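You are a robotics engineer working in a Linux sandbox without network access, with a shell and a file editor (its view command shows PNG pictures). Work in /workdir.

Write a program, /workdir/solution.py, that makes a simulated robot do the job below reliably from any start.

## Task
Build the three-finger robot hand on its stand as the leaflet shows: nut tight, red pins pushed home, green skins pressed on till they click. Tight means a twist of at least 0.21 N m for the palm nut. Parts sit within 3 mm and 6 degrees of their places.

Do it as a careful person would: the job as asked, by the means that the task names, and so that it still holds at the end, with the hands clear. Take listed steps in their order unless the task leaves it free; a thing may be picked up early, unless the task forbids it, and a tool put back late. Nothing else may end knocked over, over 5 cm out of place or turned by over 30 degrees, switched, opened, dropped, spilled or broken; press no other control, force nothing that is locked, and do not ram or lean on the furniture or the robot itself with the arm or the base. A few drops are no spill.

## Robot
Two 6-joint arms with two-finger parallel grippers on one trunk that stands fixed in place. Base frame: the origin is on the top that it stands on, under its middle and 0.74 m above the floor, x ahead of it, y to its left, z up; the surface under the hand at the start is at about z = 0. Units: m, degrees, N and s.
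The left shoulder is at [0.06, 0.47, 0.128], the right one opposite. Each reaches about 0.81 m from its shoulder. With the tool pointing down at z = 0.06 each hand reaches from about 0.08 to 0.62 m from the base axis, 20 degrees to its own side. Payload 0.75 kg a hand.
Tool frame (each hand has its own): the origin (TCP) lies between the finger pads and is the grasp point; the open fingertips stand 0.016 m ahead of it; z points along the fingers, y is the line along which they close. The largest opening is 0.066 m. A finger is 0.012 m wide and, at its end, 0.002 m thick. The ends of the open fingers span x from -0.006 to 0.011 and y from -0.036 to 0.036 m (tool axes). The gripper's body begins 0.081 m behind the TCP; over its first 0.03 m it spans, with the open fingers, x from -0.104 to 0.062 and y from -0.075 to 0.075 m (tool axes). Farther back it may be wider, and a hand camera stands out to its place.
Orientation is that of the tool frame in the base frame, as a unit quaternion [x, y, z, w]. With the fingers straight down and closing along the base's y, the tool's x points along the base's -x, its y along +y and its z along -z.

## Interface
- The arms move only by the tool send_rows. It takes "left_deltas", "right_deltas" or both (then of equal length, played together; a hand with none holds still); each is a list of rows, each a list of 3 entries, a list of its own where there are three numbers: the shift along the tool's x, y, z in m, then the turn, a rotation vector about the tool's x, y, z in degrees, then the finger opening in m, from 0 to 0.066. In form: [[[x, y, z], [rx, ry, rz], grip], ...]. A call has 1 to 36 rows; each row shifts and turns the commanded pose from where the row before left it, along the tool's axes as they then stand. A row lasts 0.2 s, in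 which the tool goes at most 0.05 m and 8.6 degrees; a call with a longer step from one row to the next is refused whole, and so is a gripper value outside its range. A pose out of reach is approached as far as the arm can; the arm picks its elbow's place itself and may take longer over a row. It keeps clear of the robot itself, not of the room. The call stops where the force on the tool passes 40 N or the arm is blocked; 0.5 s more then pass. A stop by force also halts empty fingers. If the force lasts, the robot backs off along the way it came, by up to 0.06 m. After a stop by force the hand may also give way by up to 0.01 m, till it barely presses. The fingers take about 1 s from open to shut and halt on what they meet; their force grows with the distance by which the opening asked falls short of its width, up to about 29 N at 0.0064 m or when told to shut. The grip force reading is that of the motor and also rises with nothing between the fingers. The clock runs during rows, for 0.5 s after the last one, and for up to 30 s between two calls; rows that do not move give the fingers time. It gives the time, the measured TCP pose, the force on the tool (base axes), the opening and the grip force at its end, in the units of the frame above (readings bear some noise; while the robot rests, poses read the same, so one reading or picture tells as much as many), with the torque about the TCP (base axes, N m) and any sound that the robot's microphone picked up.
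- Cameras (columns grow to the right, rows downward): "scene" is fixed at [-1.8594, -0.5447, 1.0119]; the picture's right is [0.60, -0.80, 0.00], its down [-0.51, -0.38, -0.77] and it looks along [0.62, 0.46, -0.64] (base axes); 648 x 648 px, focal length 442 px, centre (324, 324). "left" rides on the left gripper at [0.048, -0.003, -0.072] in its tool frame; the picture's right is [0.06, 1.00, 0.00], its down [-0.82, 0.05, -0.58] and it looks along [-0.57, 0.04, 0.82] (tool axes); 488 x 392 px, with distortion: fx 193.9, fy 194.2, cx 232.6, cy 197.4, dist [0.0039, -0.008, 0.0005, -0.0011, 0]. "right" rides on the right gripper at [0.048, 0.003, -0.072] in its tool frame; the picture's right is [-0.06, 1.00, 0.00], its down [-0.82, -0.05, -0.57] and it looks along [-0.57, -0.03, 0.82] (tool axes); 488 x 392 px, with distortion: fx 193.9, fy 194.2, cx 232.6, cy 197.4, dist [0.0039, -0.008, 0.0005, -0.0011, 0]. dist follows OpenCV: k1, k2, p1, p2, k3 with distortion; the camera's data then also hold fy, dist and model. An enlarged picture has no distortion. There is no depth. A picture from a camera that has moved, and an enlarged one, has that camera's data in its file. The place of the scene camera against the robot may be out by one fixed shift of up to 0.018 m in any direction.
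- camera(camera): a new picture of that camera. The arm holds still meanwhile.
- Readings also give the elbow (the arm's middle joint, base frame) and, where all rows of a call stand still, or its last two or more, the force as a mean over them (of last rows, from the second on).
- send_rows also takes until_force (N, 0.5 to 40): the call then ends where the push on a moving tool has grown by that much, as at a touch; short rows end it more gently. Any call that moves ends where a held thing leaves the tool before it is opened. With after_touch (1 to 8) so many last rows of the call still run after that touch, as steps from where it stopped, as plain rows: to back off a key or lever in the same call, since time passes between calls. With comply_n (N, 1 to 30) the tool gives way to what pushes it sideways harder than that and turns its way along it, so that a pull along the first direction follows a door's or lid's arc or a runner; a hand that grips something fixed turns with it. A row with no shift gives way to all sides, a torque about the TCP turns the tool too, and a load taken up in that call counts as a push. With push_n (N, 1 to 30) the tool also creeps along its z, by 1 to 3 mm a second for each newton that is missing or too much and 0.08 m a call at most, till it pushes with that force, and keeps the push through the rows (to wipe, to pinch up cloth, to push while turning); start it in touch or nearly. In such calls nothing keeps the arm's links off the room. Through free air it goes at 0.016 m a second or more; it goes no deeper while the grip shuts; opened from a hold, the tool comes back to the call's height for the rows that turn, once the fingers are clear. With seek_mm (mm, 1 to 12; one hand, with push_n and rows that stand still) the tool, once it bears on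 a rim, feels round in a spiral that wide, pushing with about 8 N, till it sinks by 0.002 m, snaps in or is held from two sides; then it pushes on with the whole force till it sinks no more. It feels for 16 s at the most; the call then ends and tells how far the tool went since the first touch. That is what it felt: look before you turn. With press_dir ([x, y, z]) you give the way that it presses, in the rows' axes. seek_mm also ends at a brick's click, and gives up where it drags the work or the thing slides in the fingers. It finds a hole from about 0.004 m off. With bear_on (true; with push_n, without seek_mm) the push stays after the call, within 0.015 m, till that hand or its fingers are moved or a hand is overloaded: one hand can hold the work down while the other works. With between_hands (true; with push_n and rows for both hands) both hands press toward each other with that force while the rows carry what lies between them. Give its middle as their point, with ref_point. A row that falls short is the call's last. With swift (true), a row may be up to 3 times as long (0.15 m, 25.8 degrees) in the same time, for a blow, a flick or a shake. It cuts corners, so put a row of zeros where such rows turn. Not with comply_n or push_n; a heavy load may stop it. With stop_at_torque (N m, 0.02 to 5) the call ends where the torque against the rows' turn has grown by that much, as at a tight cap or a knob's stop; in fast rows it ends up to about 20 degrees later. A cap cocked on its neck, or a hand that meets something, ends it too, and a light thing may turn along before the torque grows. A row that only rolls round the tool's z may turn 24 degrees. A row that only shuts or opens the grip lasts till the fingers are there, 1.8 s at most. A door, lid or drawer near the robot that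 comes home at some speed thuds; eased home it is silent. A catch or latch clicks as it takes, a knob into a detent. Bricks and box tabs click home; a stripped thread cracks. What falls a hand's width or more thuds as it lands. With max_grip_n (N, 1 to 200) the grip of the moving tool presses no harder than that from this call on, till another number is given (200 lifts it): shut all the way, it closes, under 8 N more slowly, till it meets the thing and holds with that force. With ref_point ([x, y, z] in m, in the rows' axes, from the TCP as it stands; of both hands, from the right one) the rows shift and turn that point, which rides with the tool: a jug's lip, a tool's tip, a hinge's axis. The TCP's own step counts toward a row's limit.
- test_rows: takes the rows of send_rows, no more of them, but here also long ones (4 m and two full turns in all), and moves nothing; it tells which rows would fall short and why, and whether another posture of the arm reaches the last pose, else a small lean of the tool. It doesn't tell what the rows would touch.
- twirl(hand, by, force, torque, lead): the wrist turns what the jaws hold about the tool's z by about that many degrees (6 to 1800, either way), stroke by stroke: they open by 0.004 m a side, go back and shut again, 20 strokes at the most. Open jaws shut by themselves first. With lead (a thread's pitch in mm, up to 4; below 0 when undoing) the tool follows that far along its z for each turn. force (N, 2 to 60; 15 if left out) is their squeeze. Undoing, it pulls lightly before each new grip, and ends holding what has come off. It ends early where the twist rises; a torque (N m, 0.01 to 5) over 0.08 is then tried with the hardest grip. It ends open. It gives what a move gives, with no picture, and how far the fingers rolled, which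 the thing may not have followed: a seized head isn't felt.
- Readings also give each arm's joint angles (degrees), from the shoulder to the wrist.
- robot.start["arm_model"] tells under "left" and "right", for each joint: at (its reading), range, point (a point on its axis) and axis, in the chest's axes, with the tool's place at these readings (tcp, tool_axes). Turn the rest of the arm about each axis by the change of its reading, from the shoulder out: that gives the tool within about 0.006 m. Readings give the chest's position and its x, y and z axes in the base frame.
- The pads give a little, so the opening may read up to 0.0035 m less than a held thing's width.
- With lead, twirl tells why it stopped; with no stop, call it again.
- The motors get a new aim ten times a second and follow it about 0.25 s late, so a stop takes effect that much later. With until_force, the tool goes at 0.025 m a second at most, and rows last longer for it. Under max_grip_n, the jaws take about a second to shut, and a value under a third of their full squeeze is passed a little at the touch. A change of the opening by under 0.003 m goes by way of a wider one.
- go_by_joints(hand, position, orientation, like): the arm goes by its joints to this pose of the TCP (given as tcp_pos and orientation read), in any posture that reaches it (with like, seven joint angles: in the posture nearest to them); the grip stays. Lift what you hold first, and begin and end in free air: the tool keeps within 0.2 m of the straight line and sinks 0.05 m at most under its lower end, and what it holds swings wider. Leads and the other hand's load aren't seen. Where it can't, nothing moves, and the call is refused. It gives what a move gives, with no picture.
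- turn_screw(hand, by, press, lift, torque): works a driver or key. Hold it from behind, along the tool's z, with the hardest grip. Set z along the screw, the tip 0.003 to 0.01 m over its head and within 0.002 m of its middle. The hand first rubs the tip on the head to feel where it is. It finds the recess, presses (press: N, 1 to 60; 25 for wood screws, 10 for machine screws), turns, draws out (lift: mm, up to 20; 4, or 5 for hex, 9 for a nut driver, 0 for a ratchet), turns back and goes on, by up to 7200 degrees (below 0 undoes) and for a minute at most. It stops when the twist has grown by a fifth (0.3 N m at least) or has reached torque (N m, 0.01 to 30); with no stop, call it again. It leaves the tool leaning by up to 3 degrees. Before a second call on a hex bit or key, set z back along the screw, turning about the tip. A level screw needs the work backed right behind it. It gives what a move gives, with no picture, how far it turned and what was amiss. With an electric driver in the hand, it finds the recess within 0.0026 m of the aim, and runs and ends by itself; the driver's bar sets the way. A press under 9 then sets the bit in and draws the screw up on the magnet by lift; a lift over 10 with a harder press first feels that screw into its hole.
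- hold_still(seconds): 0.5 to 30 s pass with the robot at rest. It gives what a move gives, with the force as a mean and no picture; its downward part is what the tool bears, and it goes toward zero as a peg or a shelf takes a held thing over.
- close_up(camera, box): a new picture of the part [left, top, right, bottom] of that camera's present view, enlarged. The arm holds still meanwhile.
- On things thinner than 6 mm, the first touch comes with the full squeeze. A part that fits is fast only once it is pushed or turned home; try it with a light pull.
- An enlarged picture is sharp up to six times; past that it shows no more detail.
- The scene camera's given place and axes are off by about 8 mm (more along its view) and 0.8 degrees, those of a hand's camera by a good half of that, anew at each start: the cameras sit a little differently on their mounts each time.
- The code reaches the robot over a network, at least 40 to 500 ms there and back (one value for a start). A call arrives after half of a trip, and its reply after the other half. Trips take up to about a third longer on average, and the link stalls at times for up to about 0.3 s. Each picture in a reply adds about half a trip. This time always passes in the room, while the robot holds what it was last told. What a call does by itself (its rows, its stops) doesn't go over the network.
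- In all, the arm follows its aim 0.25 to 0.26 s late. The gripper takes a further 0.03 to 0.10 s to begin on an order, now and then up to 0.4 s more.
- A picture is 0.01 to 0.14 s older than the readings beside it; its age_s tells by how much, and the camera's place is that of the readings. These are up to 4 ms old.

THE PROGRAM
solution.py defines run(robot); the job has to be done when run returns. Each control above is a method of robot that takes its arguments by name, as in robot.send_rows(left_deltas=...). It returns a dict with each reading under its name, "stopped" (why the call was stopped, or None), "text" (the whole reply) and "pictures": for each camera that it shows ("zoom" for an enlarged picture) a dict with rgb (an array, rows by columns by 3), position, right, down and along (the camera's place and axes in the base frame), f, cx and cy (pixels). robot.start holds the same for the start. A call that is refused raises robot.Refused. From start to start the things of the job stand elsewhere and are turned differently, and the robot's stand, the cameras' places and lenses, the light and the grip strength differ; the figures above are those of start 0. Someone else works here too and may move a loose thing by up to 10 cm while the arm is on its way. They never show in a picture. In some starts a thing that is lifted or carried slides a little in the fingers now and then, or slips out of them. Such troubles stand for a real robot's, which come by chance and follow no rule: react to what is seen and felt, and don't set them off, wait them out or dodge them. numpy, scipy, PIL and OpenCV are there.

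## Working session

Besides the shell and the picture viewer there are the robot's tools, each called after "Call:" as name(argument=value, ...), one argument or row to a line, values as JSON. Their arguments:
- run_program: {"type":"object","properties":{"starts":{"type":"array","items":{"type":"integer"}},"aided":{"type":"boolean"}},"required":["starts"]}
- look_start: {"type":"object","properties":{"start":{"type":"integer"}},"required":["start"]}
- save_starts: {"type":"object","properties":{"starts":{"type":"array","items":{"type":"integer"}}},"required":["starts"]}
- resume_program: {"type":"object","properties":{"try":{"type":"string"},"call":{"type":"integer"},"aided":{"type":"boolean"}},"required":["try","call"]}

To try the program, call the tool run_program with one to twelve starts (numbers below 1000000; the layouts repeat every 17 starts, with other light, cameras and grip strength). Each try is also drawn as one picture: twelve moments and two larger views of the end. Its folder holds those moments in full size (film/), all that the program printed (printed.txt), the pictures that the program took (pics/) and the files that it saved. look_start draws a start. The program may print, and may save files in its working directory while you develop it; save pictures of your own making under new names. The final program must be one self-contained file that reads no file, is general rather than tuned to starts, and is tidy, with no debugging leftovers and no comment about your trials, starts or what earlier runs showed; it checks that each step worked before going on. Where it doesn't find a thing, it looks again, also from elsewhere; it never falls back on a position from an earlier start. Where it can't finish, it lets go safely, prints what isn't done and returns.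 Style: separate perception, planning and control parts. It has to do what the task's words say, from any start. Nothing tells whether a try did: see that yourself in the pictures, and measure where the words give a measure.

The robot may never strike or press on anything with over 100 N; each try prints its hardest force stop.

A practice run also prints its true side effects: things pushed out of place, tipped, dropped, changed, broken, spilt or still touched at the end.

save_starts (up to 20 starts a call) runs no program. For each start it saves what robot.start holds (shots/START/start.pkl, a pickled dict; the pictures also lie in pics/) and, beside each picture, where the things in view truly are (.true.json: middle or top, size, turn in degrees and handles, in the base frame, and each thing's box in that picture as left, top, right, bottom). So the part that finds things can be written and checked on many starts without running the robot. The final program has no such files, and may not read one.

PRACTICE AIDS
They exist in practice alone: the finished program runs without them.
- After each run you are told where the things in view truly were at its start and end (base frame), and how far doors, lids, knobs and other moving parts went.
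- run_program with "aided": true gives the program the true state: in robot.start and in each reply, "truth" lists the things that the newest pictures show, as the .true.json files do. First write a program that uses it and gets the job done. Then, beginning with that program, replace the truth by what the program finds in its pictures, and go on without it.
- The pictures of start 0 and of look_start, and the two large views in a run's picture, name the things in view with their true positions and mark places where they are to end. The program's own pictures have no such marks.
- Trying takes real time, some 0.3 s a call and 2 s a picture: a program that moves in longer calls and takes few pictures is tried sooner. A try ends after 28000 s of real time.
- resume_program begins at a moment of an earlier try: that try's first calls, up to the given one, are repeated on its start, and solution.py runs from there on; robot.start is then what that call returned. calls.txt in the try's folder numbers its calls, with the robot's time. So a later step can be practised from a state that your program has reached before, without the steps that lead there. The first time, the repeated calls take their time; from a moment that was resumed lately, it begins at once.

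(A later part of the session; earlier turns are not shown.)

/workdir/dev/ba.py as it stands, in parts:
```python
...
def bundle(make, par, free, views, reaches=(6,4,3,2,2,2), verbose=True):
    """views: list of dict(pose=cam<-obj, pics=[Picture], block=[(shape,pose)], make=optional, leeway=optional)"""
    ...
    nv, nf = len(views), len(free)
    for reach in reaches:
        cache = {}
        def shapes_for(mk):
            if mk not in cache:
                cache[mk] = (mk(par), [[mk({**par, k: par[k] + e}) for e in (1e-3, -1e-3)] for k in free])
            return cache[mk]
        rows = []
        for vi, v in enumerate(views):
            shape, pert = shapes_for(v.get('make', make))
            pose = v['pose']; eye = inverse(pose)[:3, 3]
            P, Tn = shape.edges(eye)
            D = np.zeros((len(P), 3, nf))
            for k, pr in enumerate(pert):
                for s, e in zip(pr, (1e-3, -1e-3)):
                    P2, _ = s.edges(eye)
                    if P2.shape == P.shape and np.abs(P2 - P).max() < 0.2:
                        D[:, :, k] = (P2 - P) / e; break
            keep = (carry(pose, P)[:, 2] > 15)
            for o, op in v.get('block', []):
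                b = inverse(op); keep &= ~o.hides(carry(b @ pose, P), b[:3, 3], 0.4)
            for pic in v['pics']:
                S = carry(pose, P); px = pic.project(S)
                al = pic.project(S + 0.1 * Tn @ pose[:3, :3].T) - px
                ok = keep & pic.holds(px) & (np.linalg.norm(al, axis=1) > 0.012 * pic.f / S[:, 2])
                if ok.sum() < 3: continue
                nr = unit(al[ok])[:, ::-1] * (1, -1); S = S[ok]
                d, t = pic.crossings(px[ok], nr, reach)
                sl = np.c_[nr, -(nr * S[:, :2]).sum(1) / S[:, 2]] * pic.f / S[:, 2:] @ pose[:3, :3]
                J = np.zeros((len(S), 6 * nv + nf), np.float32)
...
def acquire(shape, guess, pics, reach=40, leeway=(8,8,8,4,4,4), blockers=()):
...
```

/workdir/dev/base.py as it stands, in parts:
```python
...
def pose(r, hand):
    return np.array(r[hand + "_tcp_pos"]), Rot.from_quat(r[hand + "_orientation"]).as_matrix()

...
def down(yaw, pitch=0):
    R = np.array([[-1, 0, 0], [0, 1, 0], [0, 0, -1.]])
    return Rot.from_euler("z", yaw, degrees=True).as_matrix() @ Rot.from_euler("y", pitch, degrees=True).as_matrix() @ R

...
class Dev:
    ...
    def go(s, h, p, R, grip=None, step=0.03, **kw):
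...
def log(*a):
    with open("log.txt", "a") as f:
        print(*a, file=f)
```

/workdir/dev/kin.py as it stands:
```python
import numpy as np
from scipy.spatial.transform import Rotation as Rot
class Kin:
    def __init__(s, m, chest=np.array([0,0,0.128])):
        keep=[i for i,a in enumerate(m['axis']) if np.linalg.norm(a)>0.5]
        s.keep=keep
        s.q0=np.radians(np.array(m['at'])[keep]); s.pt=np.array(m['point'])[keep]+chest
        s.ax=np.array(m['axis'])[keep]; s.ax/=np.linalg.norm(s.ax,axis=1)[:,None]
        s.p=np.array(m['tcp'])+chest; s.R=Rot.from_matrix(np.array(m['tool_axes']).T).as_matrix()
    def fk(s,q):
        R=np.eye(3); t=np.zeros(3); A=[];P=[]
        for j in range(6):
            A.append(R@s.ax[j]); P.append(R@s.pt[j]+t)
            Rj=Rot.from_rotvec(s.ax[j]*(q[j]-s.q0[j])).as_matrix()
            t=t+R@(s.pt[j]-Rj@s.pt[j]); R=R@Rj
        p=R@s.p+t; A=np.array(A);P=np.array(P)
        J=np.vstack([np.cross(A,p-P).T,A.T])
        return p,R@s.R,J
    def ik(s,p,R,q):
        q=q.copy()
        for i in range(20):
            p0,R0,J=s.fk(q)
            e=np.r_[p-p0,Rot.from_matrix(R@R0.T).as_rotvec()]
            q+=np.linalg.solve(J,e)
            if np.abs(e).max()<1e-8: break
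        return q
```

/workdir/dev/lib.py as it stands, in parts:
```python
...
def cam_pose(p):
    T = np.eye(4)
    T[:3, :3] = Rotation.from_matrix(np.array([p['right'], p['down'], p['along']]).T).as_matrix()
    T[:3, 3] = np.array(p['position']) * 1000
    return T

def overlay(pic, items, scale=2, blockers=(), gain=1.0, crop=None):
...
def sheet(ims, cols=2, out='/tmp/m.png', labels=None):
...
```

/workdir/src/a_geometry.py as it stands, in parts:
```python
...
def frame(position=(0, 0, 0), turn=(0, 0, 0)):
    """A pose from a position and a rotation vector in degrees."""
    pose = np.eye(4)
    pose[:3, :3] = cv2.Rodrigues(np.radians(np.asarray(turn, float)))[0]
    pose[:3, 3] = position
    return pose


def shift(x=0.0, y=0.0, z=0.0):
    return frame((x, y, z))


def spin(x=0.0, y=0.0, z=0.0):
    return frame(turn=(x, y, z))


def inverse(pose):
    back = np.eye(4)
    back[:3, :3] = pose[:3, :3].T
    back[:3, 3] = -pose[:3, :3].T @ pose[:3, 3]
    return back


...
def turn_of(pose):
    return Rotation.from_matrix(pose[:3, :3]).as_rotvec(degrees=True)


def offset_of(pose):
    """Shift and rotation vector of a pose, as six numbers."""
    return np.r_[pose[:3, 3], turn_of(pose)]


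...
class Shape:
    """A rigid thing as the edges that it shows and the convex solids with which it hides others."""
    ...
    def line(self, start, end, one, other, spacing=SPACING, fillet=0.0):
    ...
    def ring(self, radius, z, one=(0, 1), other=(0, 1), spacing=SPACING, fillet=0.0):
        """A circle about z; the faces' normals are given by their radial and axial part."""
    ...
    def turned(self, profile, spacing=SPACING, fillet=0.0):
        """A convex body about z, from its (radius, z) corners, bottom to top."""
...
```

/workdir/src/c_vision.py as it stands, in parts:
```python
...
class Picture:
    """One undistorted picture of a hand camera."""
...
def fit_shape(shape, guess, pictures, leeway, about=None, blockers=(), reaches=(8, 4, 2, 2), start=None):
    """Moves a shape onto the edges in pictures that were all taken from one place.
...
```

View /tmp/m2.png

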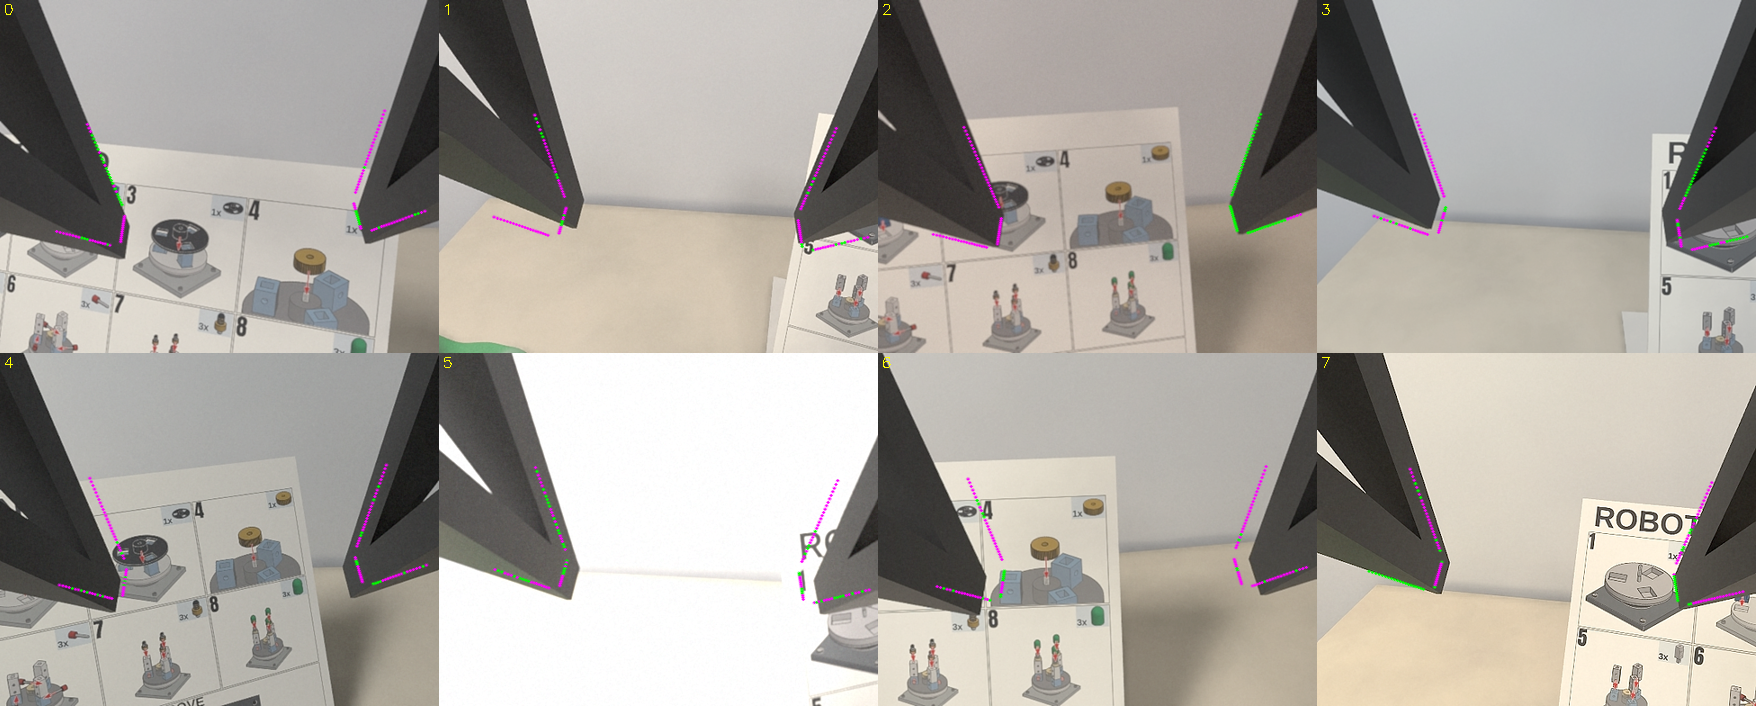

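```bash
cd /workdir; python3 - <<'EOF'
s=open('dev/ba.py').read()
s=s.replace('''        for vi, v in enumerate(views):
            shape, pert = shapes_for(v.get('make', make))
''','''        for vi, v, mk, pics in [(vi, v, mk, pics) for vi, v in enumerate(views) for mk, pics in v.get('sets', [(make, v.get('pics'))])]:
            shape, pert = shapes_for(mk)
''').replace("for pic in v['pics']:","for pic in pics:")
open('dev/ba.py','w').write(s)
EOF
cat > /tmp/b.py <<'EOF'
import sys; sys.path.insert(0,'/workdir/dev')
from ba import *
def fing(p,g):
    s=Shape(); n=(0.5,0,-1)
    for sg in (1,-1):
        y=g/2+p['y0']; L=40
        a=np.array([p['x0'],sg*y,p['z0']]); b=np.array([p['x1'],sg*y,p['z1']]); c=np.array([p['x2'],sg*(y+p['t']),16])
        s.line(a+[p['s0']*1,0,-1],a+[p['s0']*L,sg*p['a']*L,-L],n,n,1.0)
        s.line(a,b,n,n,0.6)
        s.line(c+[p['s2'],sg*p['sy'],-1],c+[p['s2']*25,sg*p['sy']*25,-25],n,n,1.0)
    return s
p=dict(x0=-2,x1=8,x2=8,y0=0,z0=16,z1=16,t=1.5,s0=-0.25,a=0.06,s2=0.25,sy=0.3)
data=pickle.load(open('/tmp/fing.pkl','rb'))
views=[]
for e in data:
    f=acquire(fing(p,e[0][0]),e[0][2],[e[0][1]],30,leeway=(3,3,3,.5,.5,.5))
    views.append(dict(pose=f.pose,g=e[0][2],sets=[((lambda p,g=g:fing(p,g)),[pic]) for g,pic,_ in e[:3]],leeway=[3,3,3,.5,.5,.5]))
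p=bundle(None,p,['x1','x2','y0','t','s0','a','s2','sy'],views,reaches=(10,8,6,5,4,3,2,2,2,2))
O=np.array([offset_of(inverse(v['g'])@v['pose']) for v in views]);print(O,O.mean(0),O.std(0))
print(np.array([offset_of(inverse(v['pose'])) for v in views]))
sheet([overlay(e[k%4][1],[(fing(p,e[k%4][0]),v['pose'])],0.9,gain=1.4) for k,(e,v) in enumerate(zip(data,views))],4,out='/tmp/m2.png')
EOF
python3 /tmp/b.py
```

```text
inl 0.93 rms 0.22 x1=8.00(1.00) x2=7.61(0.11) y0=-0.04(0.02) t=2.00(0.28) s0=-0.35(0.00) a=0.10(0.00) s2=0.22(0.01) sy=0.44(0.02)
[[  2.67  -0.98   2.39  -0.06   1.19  -0.22]
 [ -1.07  -3.57  -5.52   0.99  -1.13   0.1 ]
 [ -0.31  -0.56   0.49  -0.52   0.8   -0.05]
 [ -2.98   3.31   2.24   0.12   0.6   -0.  ]
 [  1.8    2.69   4.47  -0.24   0.66  -0.27]
 [  2.66  -3.71   0.35   0.41   1.2    0.18]
 [  7.79   0.92 -10.42   0.35   0.63  -0.77]
 [ -0.28  -1.24   3.32  -0.13   0.74   0.25]] [ 1.28 -0.39 -0.33  0.11  0.59 -0.1 ] [3.07 2.43 4.75 0.44 0.68 0.3 ]
[[ 47.78   4.17 -72.53 -27.83 -29.58  90.3 ]
 [ 47.1   -0.18 -66.33 -28.02 -24.83  84.01]
 [ 49.76   3.6  -71.52 -27.18 -29.47  89.96]
 [ 51.38  -5.72 -72.64 -28.67 -26.87  83.45]
 [ 47.89   1.21 -75.37 -27.21 -29.27  90.32]
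 [ 46.2    0.68 -70.12 -29.38 -27.03  83.33]
 [ 41.2    3.1  -60.36 -27.46 -29.19  90.9 ]
 [ 48.29  -1.74 -73.72 -28.47 -27.17  83.18]]
```

View /tmp/m2.png

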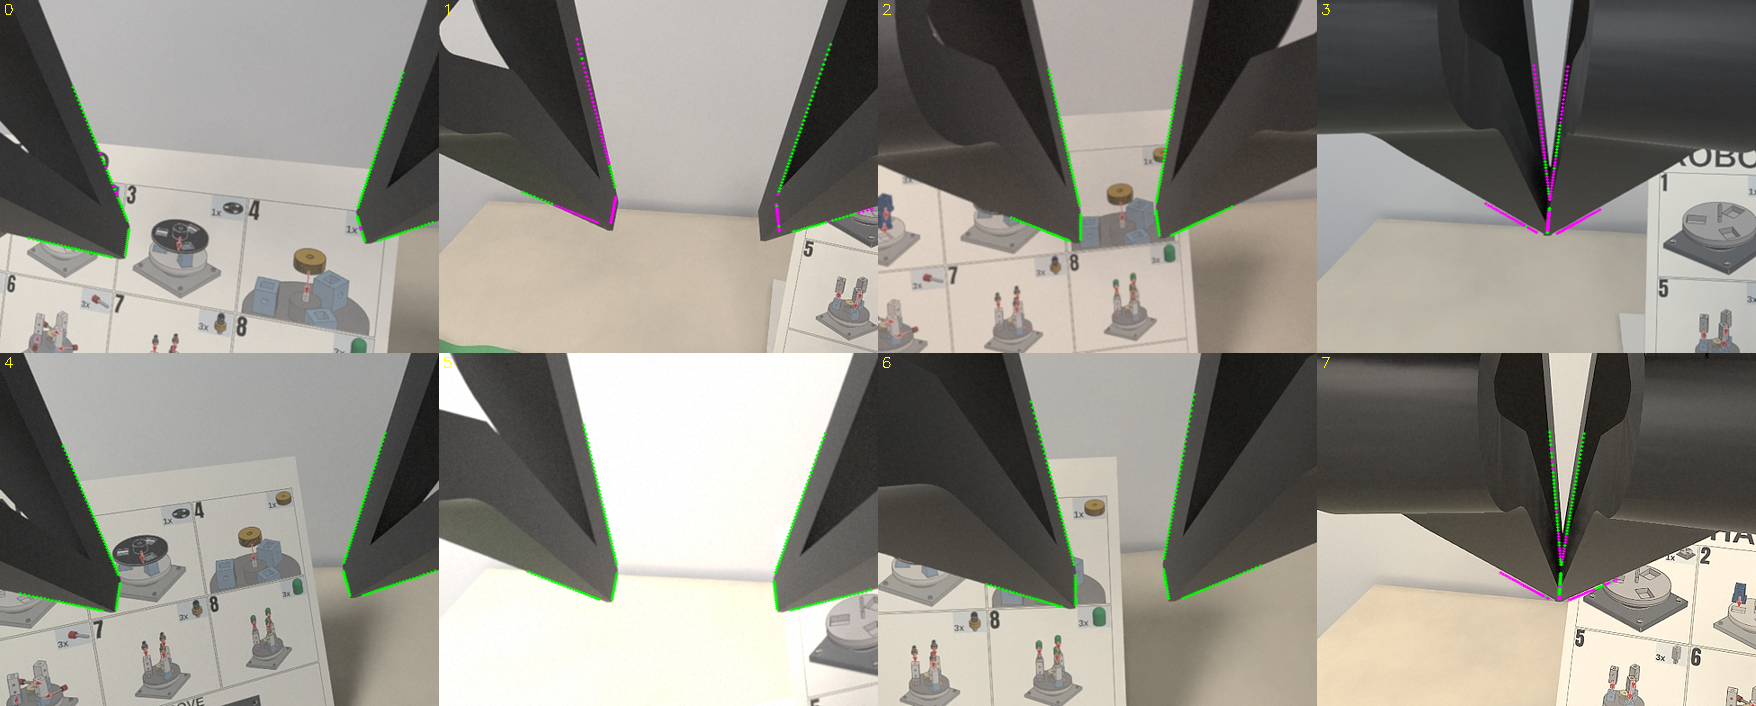

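```bash
cd /workdir
cat > src/b_parts.py <<'EOF'


# ======================================================================================
# The parts, as measured. Each has its origin in the middle of the face that it comes to rest on.
# ======================================================================================

def dome(radius, z):
    return [(radius * np.cos(a), z + radius * np.sin(a)) for a in np.radians([0, 15, 30, 45, 60, 75, 85])]


def make_stand():
    shape = Shape().turned([(60, 36.1), (60, 50)], spacing=2).turned([(2.85, 50), (2.85, 82.1), (2, 83.2)])
    for k in range(3):
        shape.add(Shape().rim(31.1, 25.1, 50), spin(z=120 * k) @ shift(38))
    for k in range(4):
        shape.add(Shape().turned([(4.4, 14), (4.4, 18.8)]), spin(z=90 * k) @ shift(54.1, 54.1))
    return shape


def make_knuckle():
    shape = Shape().box(30, 23.8, 1, 9.9).box(21.9, 23.8, 9.9, 41).rim(12.3, 10.6, 41)
    for side in (90, -90):
        shape.add(Shape().ring(3.1, 11.9), shift(z=30.1) @ spin(x=side))
    return shape


def make_cover():
    shape = Shape().turned([(59.85, 0), (59.85, 5)], spacing=2).turned([(14.8, 5), (14.8, 23)]).ring(3.55, 23)
    for k in range(3):
        shape.add(Shape().rim(23.3, 25.35, 5), spin(z=120 * k) @ shift(38))
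    return shape


def make_nut():
    return Shape().turned([(14.85, 0.7), (14.85, 13.8)]).ring(3.25, 13.8)


def make_link():
    shape = Shape().box(21.8, 19.8, 0, 45.7, fillet=0.4).ring(4.36, 45.7)
    for side in (90, -90):
        for z in (7.6, 27.6):
            shape.add(Shape().ring(2.83, 10.25), shift(z=z) @ spin(x=side))
    return shape


def make_pin():
    return Shape().turned([(6.47, 0), (6.47, 12.05)], fillet=1.2).turned([(1.2, -26), (2.53, -24), (2.53, 0)])


def make_core():
    return Shape().turned([(9.42, 0), (9.42, 8.8), (8.9, 9.6)]).turned([(5.97, 9.6)] + dome(5.97, 21.3))


def make_skin():
    return Shape().turned([(9.4, 0)] + dome(9.4, 17.6))


def make_fingers(gap):
    """The outlines of both fingertips as their camera sees them, in the tool's frame."""
    shape, facing = Shape(), (0.5, 0, -1)
    for side in (1, -1):
        y = gap / 2
        shape.line((-2.35, side * (y + 0.1), 15), (-16, side * (y + 4), -24), facing, facing, 1.0)
        shape.line((-2, side * y, 16), (8, side * y, 16), facing, facing, 0.6)
        shape.line((7.8, side * (y + 2.4), 15), (13.1, side * (y + 13), -9), facing, facing, 1.0)
    return shape
EOF
cat dev/base.py > solution.py; cat >> solution.py <<'EOF'

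def run(robot):
    d = Dev(robot)
    h = "right"
    rec = []
    t = [t for t in robot.start["truth"] if t["name"] == "finger link"]
    P0 = np.mean([x["centre"] for x in t], 0) + [-0.06, 0, 0]; P0[2] = 0.13
    def snap(tag):
        pic = robot.close_up(camera=h, box=[70, 0, 395, 261])["pictures"]["zoom"]
        rec.append((tag, d.cmd[h], {k: v for k, v in d.last.items() if k not in ("pictures", "text")}, pic))
    P, R = P0.copy(), down(70)
    d.go(h, P + [0, 0, 0.08], R); d.go(h, P, R); snap("first")
    for ax, st in ((0, 0.0015), (1, 0.002), (2, 0.004)):
        for s in [1] * 3 + [-1] * 6 + [1] * 3:
            P = P + np.eye(3)[ax] * s * st
            d.go(h, P, R); snap("ax%d" % ax)
    for s in [1] * 2 + [-1] * 4 + [1] * 2:
        R = Rot.from_euler("z", s * 1.0, degrees=True).as_matrix() @ R
        d.go(h, P, R); snap("yaw")
    rng = np.random.default_rng(1)
    for i in range(14):
        d.go(h, P0 + rng.uniform(-1, 1, 3) * [0.05, 0.05, 0.02] + [0, 0, 0.03], down(70 + rng.uniform(-110, 110), rng.uniform(-20, 15))); snap("far")
    pickle.dump((rec, robot.start["arm_model"], robot.start["truth"]), open("rec.pkl", "wb"))
EOF
```

```text
(no output)
```

Call:
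run_program(
  starts=[1,3],
  aided=true,
)

```text
start 1: the program ran to its end; ended at 96 s after 119 calls; force stops 0; side effects: none; picture: runs/009_start1/film.png
truly, at the start (base frame, m): palm stand middle [0.159, -0.057, 0.042], turned -75.0 degrees; palm cover middle [0.153, 0.257, 0.019], turned -94.0 degrees; knuckle middle [0.055, 0.292, 0.028], turned -94.0 degrees; finger link middle [0.225, -0.205, 0.042], turned -90.0 degrees; hinge pin middle [0.168, -0.205, 0.014], turned -90.0 degrees; knuckle middle [0.05, 0.227, 0.028], turned -94.0 degrees; finger link middle [0.224, -0.267, 0.042], turned -90.0 degrees; hinge pin middle [0.167, -0.267, 0.014], turned -90.0 degrees; knuckle middle [0.045, 0.161, 0.028], turned -94.0 degrees; finger link middle [0.224, -0.329, 0.042], turned -90.0 degrees; hinge pin middle [0.167, -0.329, 0.014], turned -90.0 degrees; palm nut middle [0.162, 0.15, 0.014], turned -94.0 degrees; fingertip skin middle [0.069, -0.204, 0.02], turned -90.0 degrees; fingertip skin middle [0.068, -0.266, 0.02], turned -90.0 degrees; fingertip skin middle [0.068, -0.328, 0.02], turned -90.0 degrees; backdrop cloth middle [0.324, 0.408, 0.02], its own corners [[0.223, 0.483, 0.005], [0.269, 0.387, 0.001], [0.374, 0.317, 0.001], [0.364, 0.528, 0.001]], 28% lying open
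truly, at the end (base frame, m): palm stand middle [0.159, -0.057, 0.042], turned -75.0 degrees; palm cover middle [0.153, 0.257, 0.019], turned -94.0 degrees; knuckle middle [0.055, 0.292, 0.028], turned -94.0 degrees; finger link middle [0.225, -0.205, 0.042], turned -90.0 degrees; hinge pin middle [0.168, -0.205, 0.014], turned -90.0 degrees; sensor core middle [0.113, -0.205, 0.026], turned -90.0 degrees; knuckle middle [0.05, 0.227, 0.028], turned -94.0 degrees; finger link middle [0.224, -0.267, 0.042], turned -90.0 degrees; hinge pin middle [0.167, -0.267, 0.014], turned -90.0 degrees; sensor core middle [0.112, -0.267, 0.026], turned -90.0 degrees; knuckle middle [0.045, 0.161, 0.028], turned -94.0 degrees; finger link middle [0.224, -0.329, 0.042], turned -90.0 degrees; hinge pin middle [0.167, -0.329, 0.014], turned -90.0 degrees; sensor core middle [0.112, -0.329, 0.026], turned -90.0 degrees; palm nut middle [0.162, 0.15, 0.014], turned -94.0 degrees; fingertip skin middle [0.069, -0.204, 0.02], turned -90.0 degrees

start 3: the program ran to its end; ended at 79 s after 119 calls; force stops 0; side effects: none; picture: runs/009_start3/film.png
truly, at the start (base frame, m): palm stand middle [0.14, -0.01, 0.042], turned -101.0 degrees; palm cover middle [0.155, 0.242, 0.019], turned -94.0 degrees; knuckle middle [0.057, 0.276, 0.028], turned -94.0 degrees; finger link middle [0.206, -0.204, 0.042], turned -90.0 degrees; knuckle middle [0.052, 0.211, 0.028], turned -94.0 degrees; finger link middle [0.206, -0.266, 0.042], turned -90.0 degrees; knuckle middle [0.048, 0.145, 0.028], turned -94.0 degrees; finger link middle [0.206, -0.328, 0.042], turned -90.0 degrees; fingertip skin middle [0.05, -0.203, 0.02], turned -90.0 degrees; fingertip skin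 middle [0.05, -0.265, 0.02], turned -90.0 degrees; fingertip skin middle [0.05, -0.327, 0.02], turned -90.0 degrees; backdrop cloth middle [0.324, 0.408, 0.02], its own corners [[0.223, 0.483, 0.005], [0.269, 0.387, 0.001], [0.374, 0.317, 0.001], [0.364, 0.528, 0.001]], 28% lying open; finger kit board middle [0.126, -0.266, 0.015], turned -90.0 degrees; robot hand leaflet middle [0.444, -0.072, 0.133], turned -73.0 degrees; knuckle kit board middle [0.114, 0.206, 0.008], turned -94.0 degrees
truly, at the end (base frame, m): palm stand middle [0.14, -0.01, 0.042], turned -101.0 degrees; palm cover middle [0.155, 0.242, 0.019], turned -94.0 degrees; knuckle middle [0.057, 0.276, 0.028], turned -94.0 degrees; finger link middle [0.206, -0.204, 0.042], turned -90.0 degrees; hinge pin middle [0.149, -0.204, 0.014], turned -90.0 degrees; sensor core middle [0.094, -0.204, 0.026], turned -90.0 degrees; knuckle middle [0.052, 0.211, 0.028], turned -94.0 degrees; finger link middle [0.206, -0.266, 0.042], turned -90.0 degrees; hinge pin middle [0.149, -0.266, 0.014], turned -90.0 degrees; sensor core middle [0.094, -0.266, 0.026], turned -90.0 degrees; knuckle middle [0.048, 0.145, 0.028], turned -94.0 degrees; finger link middle [0.206, -0.328, 0.042], turned -90.0 degrees; hinge pin middle [0.149, -0.328, 0.014], turned -90.0 degrees; sensor core middle [0.094, -0.328, 0.026], turned -90.0 degrees; fingertip skin middle [0.05, -0.203, 0.02], turned -90.0 degrees; fingertip skin middle [0.05, -0.265, 0.02], turned -90.0 degrees
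```

```bash
cd /workdir; cat >> dev/lib.py <<'EOF'

def tool_pose(r, h):
    T = np.eye(4); T[:3, :3] = Rotation.from_quat(r[h + '_orientation']).as_matrix(); T[:3, 3] = np.array(r[h + '_tcp_pos']) * 1000
    return T
EOF
cat > /tmp/a.py <<'EOF'
import sys; sys.path.insert(0,'/workdir/dev')
from ba import *
from kin import Kin
def kitB():
    s=Shape().box(200,220,0,7,3,fillet=0.9)
    for x in (-62,0,62):
        s.add(make_link(),shift(x,80,29.7)).add(Shape().box(20.3,18.4,7,29.7),shift(x,80,0))
        s.add(make_pin(),shift(x,16,13.75)@spin(x=90))
        s.add(make_core(),shift(x,-32,17.7)).add(Shape().box(16.3,16.3,7,17.7),shift(x,-32,0))
        s.add(make_skin(),shift(x,-76.1,7.45))
    return s
S=kitB(); out={}
for st,Tw in ((1,shift(144.3,-266.6,0)@spin(z=-90.3)),(3,shift(126,-265.7,0)@spin(z=-90))):
    rec,am,tr=pickle.load(open('runs/009_start%d/rec.pkl'%st,'rb'))
    res=[]; corr=np.eye(4)
    for i,(tag,cmd,r,q) in enumerate(rec):
        pic=Picture(q); C=cam_pose(q); g=inverse(C)@Tw
        bl=[(Shape().box(40,60,-50,14),inverse(C)@tool_pose(r,'right')@shift(3,s*62)) for s in (1,-1)]
        if tag in('first','far'): f=acquire(S,g,[pic],45,blockers=bl)
        else: f=fit_shape(S,corr@g,[pic],(5,5,5,3,3,3),about=shift(0,-60,150),blockers=bl)
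        f=fit_shape(S,f.pose,[pic],(5,5,5,3,3,3),about=shift(0,-60,150),blockers=bl,reaches=(3,2,2))
        corr=f.pose@inverse(g)
        Ct=Tw@inverse(f.pose); Tr=tool_pose(r,'right'); Tt=Ct@inverse(C)@Tr
        res.append((tag,cmd,r,C,Ct,f.score))
        if st==3 or tag=='far': print(tag,'%.2f'%f.score,'cmd',(cmd[0]-rec[0][1][0])*1000,'read',Tr[:3,3]-rec[0][1][0]*1000,'true-read',Tt[:3,3]-Tr[:3,3],turn_of(Tt@inverse(Tr)))
    out[st]=(res,am)
pickle.dump(out,open('/tmp/track.pkl','wb'))
EOF
time python3 /tmp/a.py
```

```text
far 0.83 cmd [ 1.18 45.05 15.77] read [ 1.07 42.3  15.1 ] true-read [ 3.31 -0.75  3.72] [-0.7  -0.84  2.85]
far 0.87 cmd [-7.67 32.77 26.37] read [-6.63 33.3  23.6 ] true-read [2.83 0.73 3.72] [-0.42 -1.43  2.79]
far 0.83 cmd [25.35  3.81 23.19] read [23.17  2.4  23.1 ] true-read [ 2.58 -1.03  3.12] [-0.75 -0.86  2.83]
far 0.84 cmd [ -4.65 -36.6   26.12] read [ -4.33 -35.4   25.5 ] true-read [5.34 2.21 5.52] [-0.78 -1.68  2.45]
far 0.84 cmd [ 25.04 -21.96  29.41] read [ 23.27 -25.2   28.9 ] true-read [ 3.92 -0.17  5.17] [-1.24 -0.81  2.39]
far 0.74 cmd [22.48  4.12 21.08] read [ 23.57 -11.5   25.9 ] true-read [ 4.23 -1.41  4.06] [-1.59 -1.41  2.47]
far 0.74 cmd [  1.61 -38.41  34.94] read [ 22.77 -11.4   25.7 ] true-read [ 4.32 -1.36  3.98] [-1.63 -1.41  2.44]
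far 0.78 cmd [ 41.73 -46.04  31.14] read [18.57 27.2  28.2 ] true-read [ 2.33 -2.19  2.2 ] [-0.92 -0.99  2.9 ]
far 0.85 cmd [14.13 35.26 33.72] read [-49.63 -13.2   15.7 ] true-read [3.89 2.47 5.36] [-0.26 -1.02  2.53]
far 0.86 cmd [ 0.95  1.09 40.12] read [-16.73 -23.8   22.8 ] true-read [4.09 1.61 4.9 ] [-0.42 -0.97  2.74]
far 0.79 cmd [18.33 28.71 17.66] read [-43.13  -9.6    0.3 ] true-read [5.67 0.1  4.7 ] [-0.93 -1.15  2.75]
far 0.82 cmd [-41.84  35.52  44.45] read [-43.13 -45.6   11.7 ] true-read [ 6.44 -0.45  5.02] [-0.93 -1.3   2.55]
far 0.85 cmd [-22.6  -49.29  35.83] read [ 36.67 -22.1   14.6 ] true-read [ 3.83 -1.39  3.9 ] [-1.66 -1.2   2.55]
far 0.80 cmd [-21.81 -28.48  35.57] read [ 21.17 -20.2   13.3 ] true-read [ 4.27 -1.37  4.03] [-1.69 -1.6   2.42]
first 0.84 cmd [0. 0. 0.] read [1.  0.5 4.3] true-read [-0.2   1.93  5.69] [0.39 0.42 2.09]
ax0 0.84 cmd [1.5 0.  0. ] read [2.3 0.3 2.6] true-read [0.1  1.94 4.7 ] [0.4  0.42 2.07]
ax0 0.83 cmd [3. 0. 0.] read [3.5 0.  1.9] true-read [-0.04  1.63  4.74] [0.41 0.43 2.09]
ax0 0.84 cmd [4.5 0.  0. ] read [ 4.7 -0.6  1.9] true-read [0.15 1.61 4.97] [0.38 0.4  2.09]
ax0 0.83 cmd [3. 0. 0.] read [ 4.7 -0.6  1.8] true-read [0.16 1.64 4.9 ] [0.36 0.4  2.08]
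ax0 0.83 cmd [1.5 0.  0. ] read [ 3.6 -0.1  1.5] true-read [0.1  1.73 4.81] [0.4  0.4  2.07]
ax0 0.83 cmd [0. 0. 0.] read [2.2 0.5 1.5] true-read [-0.15  1.78  4.88] [0.4  0.43 2.07]
ax0 0.83 cmd [-1.5  0.   0. ] read [0.7 0.6 1. ] true-read [0.01 1.57 4.71] [0.38 0.41 2.07]
ax0 0.83 cmd [-3.  0.  0.] read [-0.8  0.6  0.4] true-read [0.11 1.68 4.75] [0.34 0.43 2.07]
ax0 0.84 cmd [-4.5  0.   0. ] read [-2.3  0.9  0.5] true-read [-0.02  1.7   4.65] [0.39 0.46 2.1 ]
ax0 0.82 cmd [-3.  0.  0.] read [-2.7  0.9  0.3] true-read [-0.15  1.76  4.7 ] [0.41 0.45 2.12]
ax0 0.83 cmd [-1.5  0.   0. ] read [-1.6  0.3 -0.1] true-read [-0.07  1.63  4.84] [0.41 0.45 2.08]
ax0 0.83 cmd [0. 0. 0.] read [ 0.4 -0.4  0. ] true-read [-0.2   1.62  4.72] [0.38 0.44 2.07]
ax1 0.83 cmd [0. 2. 0.] read [ 0.9 -0.3 -1.1] true-read [-0.08  1.6   4.72] [0.39 0.44 2.06]
ax1 0.84 cmd [0. 4. 0.] read [ 0.9  0.8 -1.2] true-read [-0.15  1.88  4.75] [0.39 0.43 2.08]
ax1 0.84 cmd [0. 6. 0.] read [ 1.1  2.8 -0.8] true-read [0.18 1.31 4.72] [0.44 0.47 2.09]
ax1 0.83 cmd [0. 4. 0.] read [ 1.   3.5 -0.8] true-read [0.16 1.77 4.9 ] [0.41 0.47 2.09]
ax1 0.84 cmd [0. 2. 0.] read [ 1.3  3.3 -0.9] true-read [0.11 1.69 4.87] [0.43 0.46 2.09]
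ax1 0.83 cmd [0. 0. 0.] read [ 1.5  2.4 -1.1] true-read [0.03 1.65 5.  ] [0.43 0.45 2.08]
ax1 0.83 cmd [ 0. -2.  0.] read [ 1.7  0.3 -1.5] true-read [0.16 1.99 4.86] [0.37 0.42 2.09]
ax1 0.84 cmd [ 0. -4.  0.] read [ 1.5 -1.9 -1.4] true-read [-0.03  1.63  4.93] [0.39 0.42 2.06]
ax1 0.84 cmd [ 0. -6.  0.] read [ 1.5 -4.4 -1.5] true-read [-0.15  2.03  5.03] [0.37 0.42 2.07]
ax1 0.84 cmd [ 0. -4.  0.] read [ 1.1 -4.4 -1.6] true-read [-0.11  2.11  4.98] [0.36 0.43 2.07]
ax1 0.83 cmd [ 0. -2.  0.] read [ 0.9 -4.2 -1.7] true-read [-0.01  1.72  4.76] [0.35 0.41 2.08]
ax1 0.83 cmd [0. 0. 0.] read [ 0.4 -3.2 -1.9] true-read [-0.07  1.9   4.61] [0.41 0.43 2.07]
ax2 0.84 cmd [0. 0. 4.] read [ 0.4 -2.2 -0.3] true-read [-0.01  1.88  4.89] [0.37 0.42 2.08]
ax2 0.85 cmd [0. 0. 8.] read [ 0.8 -1.6  3.2] true-read [-0.19  1.88  4.71] [0.34 0.42 2.08]
ax2 0.83 cmd [ 0.  0. 12.] read [ 0.6 -1.7  6.2] true-read [-0.13  1.99  4.67] [0.34 0.44 2.09]
ax2 0.83 cmd [0. 0. 8.] read [ 0.8 -1.2  6.5] true-read [-0.02  1.94  4.82] [0.36 0.43 2.09]
ax2 0.83 cmd [0. 0. 4.] read [1.4 0.7 5.3] true-read [0.02 1.66 4.85] [0.41 0.43 2.07]
ax2 0.82 cmd [0. 0. 0.] read [1.5 0.7 2.7] true-read [-0.08  1.79  4.98] [0.4  0.42 2.08]
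ax2 0.84 cmd [ 0.  0. -4.] read [ 1.6  1.  -1. ] true-read [-0.05  1.86  4.81] [0.39 0.41 2.07]
ax2 0.83 cmd [ 0.  0. -8.] read [ 1.2  0.7 -4.9] true-read [0.1  2.03 5.07] [0.46 0.42 2.09]
ax2 0.85 cmd [  0.   0. -12.] read [ 1.5  1.2 -8.4] true-read [0.26 1.43 4.97] [0.45 0.42 2.07]
ax2 0.85 cmd [ 0.  0. -8.] read [ 1.   0.3 -9.2] true-read [0.07 1.56 4.79] [0.41 0.41 2.06]
ax2 0.83 cmd [ 0.  0. -4.] read [ 0.4 -1.4 -7.6] true-read [0.19 1.71 4.56] [0.45 0.4  2.06]
ax2 0.84 cmd [0. 0. 0.] read [ 0.3 -2.  -4.8] true-read [-0.08  1.72  4.74] [0.41 0.43 2.06]
yaw 0.84 cmd [0. 0. 0.] read [ 0.3 -1.9 -4.5] true-read [-0.09  1.94  4.87] [0.39 0.43 2.06]
yaw 0.85 cmd [0. 0. 0.] read [ 0.4 -1.8 -4.4] true-read [0.   2.   4.69] [0.37 0.43 2.06]
yaw 0.83 cmd [0. 0. 0.] read [ 0.4 -1.7 -4.1] true-read [0.03 1.78 5.01] [0.39 0.4  2.07]
yaw 0.84 cmd [0. 0. 0.] read [ 0.4 -1.6 -4. ] true-read [0.17 1.69 4.77] [0.37 0.43 2.06]
yaw 0.83 cmd [0. 0. 0.] read [ 0.5 -1.5 -3.9] true-read [0.1  1.69 4.9 ] [0.38 0.42 2.05]
yaw 0.84 cmd [0. 0. 0.] read [ 0.5 -1.5 -3.8] true-read [-0.1   1.62  4.67] [0.39 0.44 2.11]
yaw 0.85 cmd [0. 0. 0.] read [ 0.6 -1.4 -3.6] true-read [-0.07  1.93  4.73] [0.38 0.44 2.04]
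yaw 0.84 cmd [0. 0. 0.] read [ 0.7 -1.1 -3.5] true-read [0.03 1.91 4.73] [0.39 0.45 2.05]
far 0.83 cmd [ 1.18 45.05 15.77] read [ 2.7 42.9 14.1] true-read [-1.15  4.22  5.09] [ 1.16 -0.17  1.9 ]
far 0.85 cmd [-7.67 32.77 26.37] read [-5.8 33.2 23.9] true-read [0.35 0.3  5.23] [ 0.43 -0.26  2.16]
far 0.83 cmd [25.35  3.81 23.19] read [23.8  3.9 22.3] true-read [0.28 3.72 5.6 ] [ 0.93 -0.41  1.88]
far 0.81 cmd [ -4.65 -36.6   26.12] read [ -4.2 -37.1  25.2] true-read [-3.59  0.12  4.5 ] [0.01 0.73 2.31]
far 0.81 cmd [ 25.04 -21.96  29.41] read [ 23.4 -24.2  28.9] true-read [-3.45  4.27  3.84] [0.22 0.25 2.28]
far 0.75 cmd [22.48  4.12 21.08] read [ 23.5 -11.5  25.5] true-read [-3.9   2.54  4.79] [ 0.88 -0.23  2.17]
far 0.75 cmd [  1.61 -38.41  34.94] read [ 22.6 -11.   25.4] true-read [-4.29  2.48  4.95] [ 0.87 -0.24  2.16]
far 0.82 cmd [ 41.73 -46.04  31.14] read [14.8 27.4 28.5] true-read [0.19 3.17 5.37] [ 1.52 -0.69  1.92]
far 0.85 cmd [14.13 35.26 33.72] read [-51.  -18.   15.2] true-read [-2.24  2.55  4.62] [-0.36  0.57  2.24]
far 0.84 cmd [ 0.95  1.09 40.12] read [-16.6 -25.5  20.9] true-read [-1.56  2.38  4.98] [-0.08  0.41  2.39]
far 0.78 cmd [18.33 28.71 17.66] read [-43.4 -12.7  -1.1] true-read [-5.09  2.68  4.57] [0.94 0.41 2.1 ]
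far 0.84 cmd [-41.84  35.52  44.45] read [-38.9 -51.7  11.6] true-read [-5.23  2.12  4.74] [0.68 0.45 2.22]
far 0.79 cmd [-22.6  -49.29  35.83] read [ 36.5 -20.4  13.8] true-read [-4.52  2.17  4.78] [ 0.53 -0.33  2.36]
far 0.80 cmd [-21.81 -28.48  35.57] read [ 20.5 -20.4  13.2] true-read [-4.04  1.84  4.86] [ 0.55 -0.51  2.01]
real	0m23.688s
user	0m26.304s
sys	0m0.553s
```

```bash
cd /workdir; tail -11 runs/009_start3/log.txt | cut -c1-330; cat > /tmp/a.py <<'EOF'
import sys; sys.path.insert(0,'/workdir/dev')
from lib import *
from kin import Kin
from scipy.optimize import least_squares
out=pickle.load(open('/tmp/track.pkl','rb'))
for st,(res,am) in out.items():
    K=Kin(am['right'])
    res=[r for r in res if r[0] in('first','far')]
    def model(x,r):
        q=np.radians(np.array(r[2]['right_joint angles'])[K.keep]); Tr=tool_pose(r[2],'right')
        p,R,J=K.fk(q); e=J@np.radians(x[:6])
        D=shift(*(Tr[:3,3]+e[:3]*1000))@frame(turn=np.degrees(e[3:]))@shift(*-Tr[:3,3])
        return frame(x[12:15]*[1,1,0],[0,0,x[14]])@D@r[3]@frame(x[6:9],x[9:12])
    def fun(x):
        return np.concatenate([offset_of(inverse(model(x,r))@r[4])/[.3,.3,.3,.1,.1,.1] for r in res]+[x[:6]/2,x[6:9]/4,x[9:12]/.5,x[12:]/[2,2,.5]])
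    s=least_squares(fun,np.zeros(15))
    print(st,s.x); print(np.array([offset_of(inverse(model(s.x,r))@r[4]) for r in res]).std(0))
    for r in res[:6]:
        q=np.radians(np.array(r[2]['right_joint angles'])[K.keep]); print(K.fk(q)[0]*1000-tool_pose(r[2],'right')[:3,3],end='')
    print()
EOF
python3 /tmp/a.py
```

```text
go right [ 0.1413 -0.3026  0.1561] err mm [ 0.5 -0.5 -0.9] deg [ 0.3 -0.8 -0. ] F [0.5, -3.3, -2.8] [75.6, -35.6, 0.0, 136.3, -11.2, 75.6, 73.3] None
go right [ 0.171  -0.288   0.1594] err mm [-1.6 -2.2 -0.5] deg [-0.3 -0.5 -0.2] F [-4.0, -5.7, -2.5] [71.8, -30.0, 0.0, 132.5, -14.4, 74.8, -100.3] None
go right [ 0.1685 -0.2619  0.1511] err mm [  1.  -15.6   4.4] deg [   0.    -1.6 -117.7] F [1.1, 3.4, 3.7] [62.4, -34.0, 0.0, 135.6, -2.5, 65.1, -174.6] None
go right [ 0.1476 -0.3044  0.1649] err mm [21.  27.4 -9.5] deg [ -0.2 -14.  107.1] F [3.0, 4.2, 3.3] [62.5, -34.0, 0.0, 135.6, -2.3, 65.0, -175.3] None
go right [ 0.1877 -0.312   0.1611] err mm [-26.9  73.4  -2.6] deg [ -0.3 -15.1 108. ] F [-3.9, -4.2, -3.3] [54.0, -22.5, 0.0, 127.6, 16.7, 70.7, -122.5] None
go right [ 0.1601 -0.2307  0.1637] err mm [-65.1 -53.3 -18.5] deg [  0.6 -15.4 107.3] F [0.6, 0.5, 1.1] [93.0, -33.5, 0.0, 137.3, -13.5, 74.2, -27.6] None
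go right [ 0.1469 -0.2649  0.1701] err mm [-17.5 -26.6 -19.2] deg [ -0.7 -14.5 108.1] F [-0.3, -1.4, -5.7] [78.0, -33.3, 0.0, 135.5, -9.2, 74.8, -20.3] None
go right [ 0.1643 -0.2373  0.1477] err mm [-61.7 -41.4 -18.8] deg [-1.00e-01 -1.47e+01  1.07e+02] F [0.1, -6.7, -3.6] [79.4, -27.2, 0.0, 135.4, -2.0, 73.3, -163.7] None
go right [ 0.1042 -0.2305  0.1745] err mm [  2.9 -87.2 -32.9] deg [ -0.9 -11.2 102.1] F [0.0, 5.8, 2.2] [79.1, -41.3, 0.0, 141.5, -5.3, 75.1, -174.8] None
go right [ 0.1234 -0.3153  0.1658] err mm [ 59.1  28.9 -22. ] deg [ -0.8 -10.5 102.9] F [-3.5, -4.1, -1.3] [60.9, -36.8, 0.0, 140.3, -5.9, 58.9, -158.3] None
go right [ 0.1242 -0.2945  0.1656] err mm [ 42.3   8.1 -22.4] deg [ -0.9 -10.7 101.8] F [1.8, 5.5, 3.1] [63.1, -42.4, 0.0, 144.5, -4.2, 55.3, -174.7] None
1 [ 0.34 -0.06 -0.31 -1.43  0.53 -1.6   0.8   1.6  -1.64 -0.34  0.23  0.08  0.46  1.32  0.32]
[0.32 0.18 0.26 0.08 0.08 0.06]
[ 0.31  0.08 -0.25][-0.44  0.06 -0.32][ 0.16  0.15 -0.26][ 0.04  0.51 -0.04][ 0.13 -0.15 -0.15][ 0.14  0.29 -0.04]
3 [-0.07 -0.12  0.11  0.73 -0.56 -2.43 -1.94  3.5  -3.96  0.32 -0.02 -0.13 -0.26  0.51 -0.08]
[0.35 0.38 0.26 0.07 0.1  0.11]
[-0.19  0.1   0.3 ][-0.31 -0.35 -0.16][0.09 0.34 0.21][ 0.14 -0.16 -0.03][-0.1   0.13  0.04][0.04 0.1  0.15]
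```

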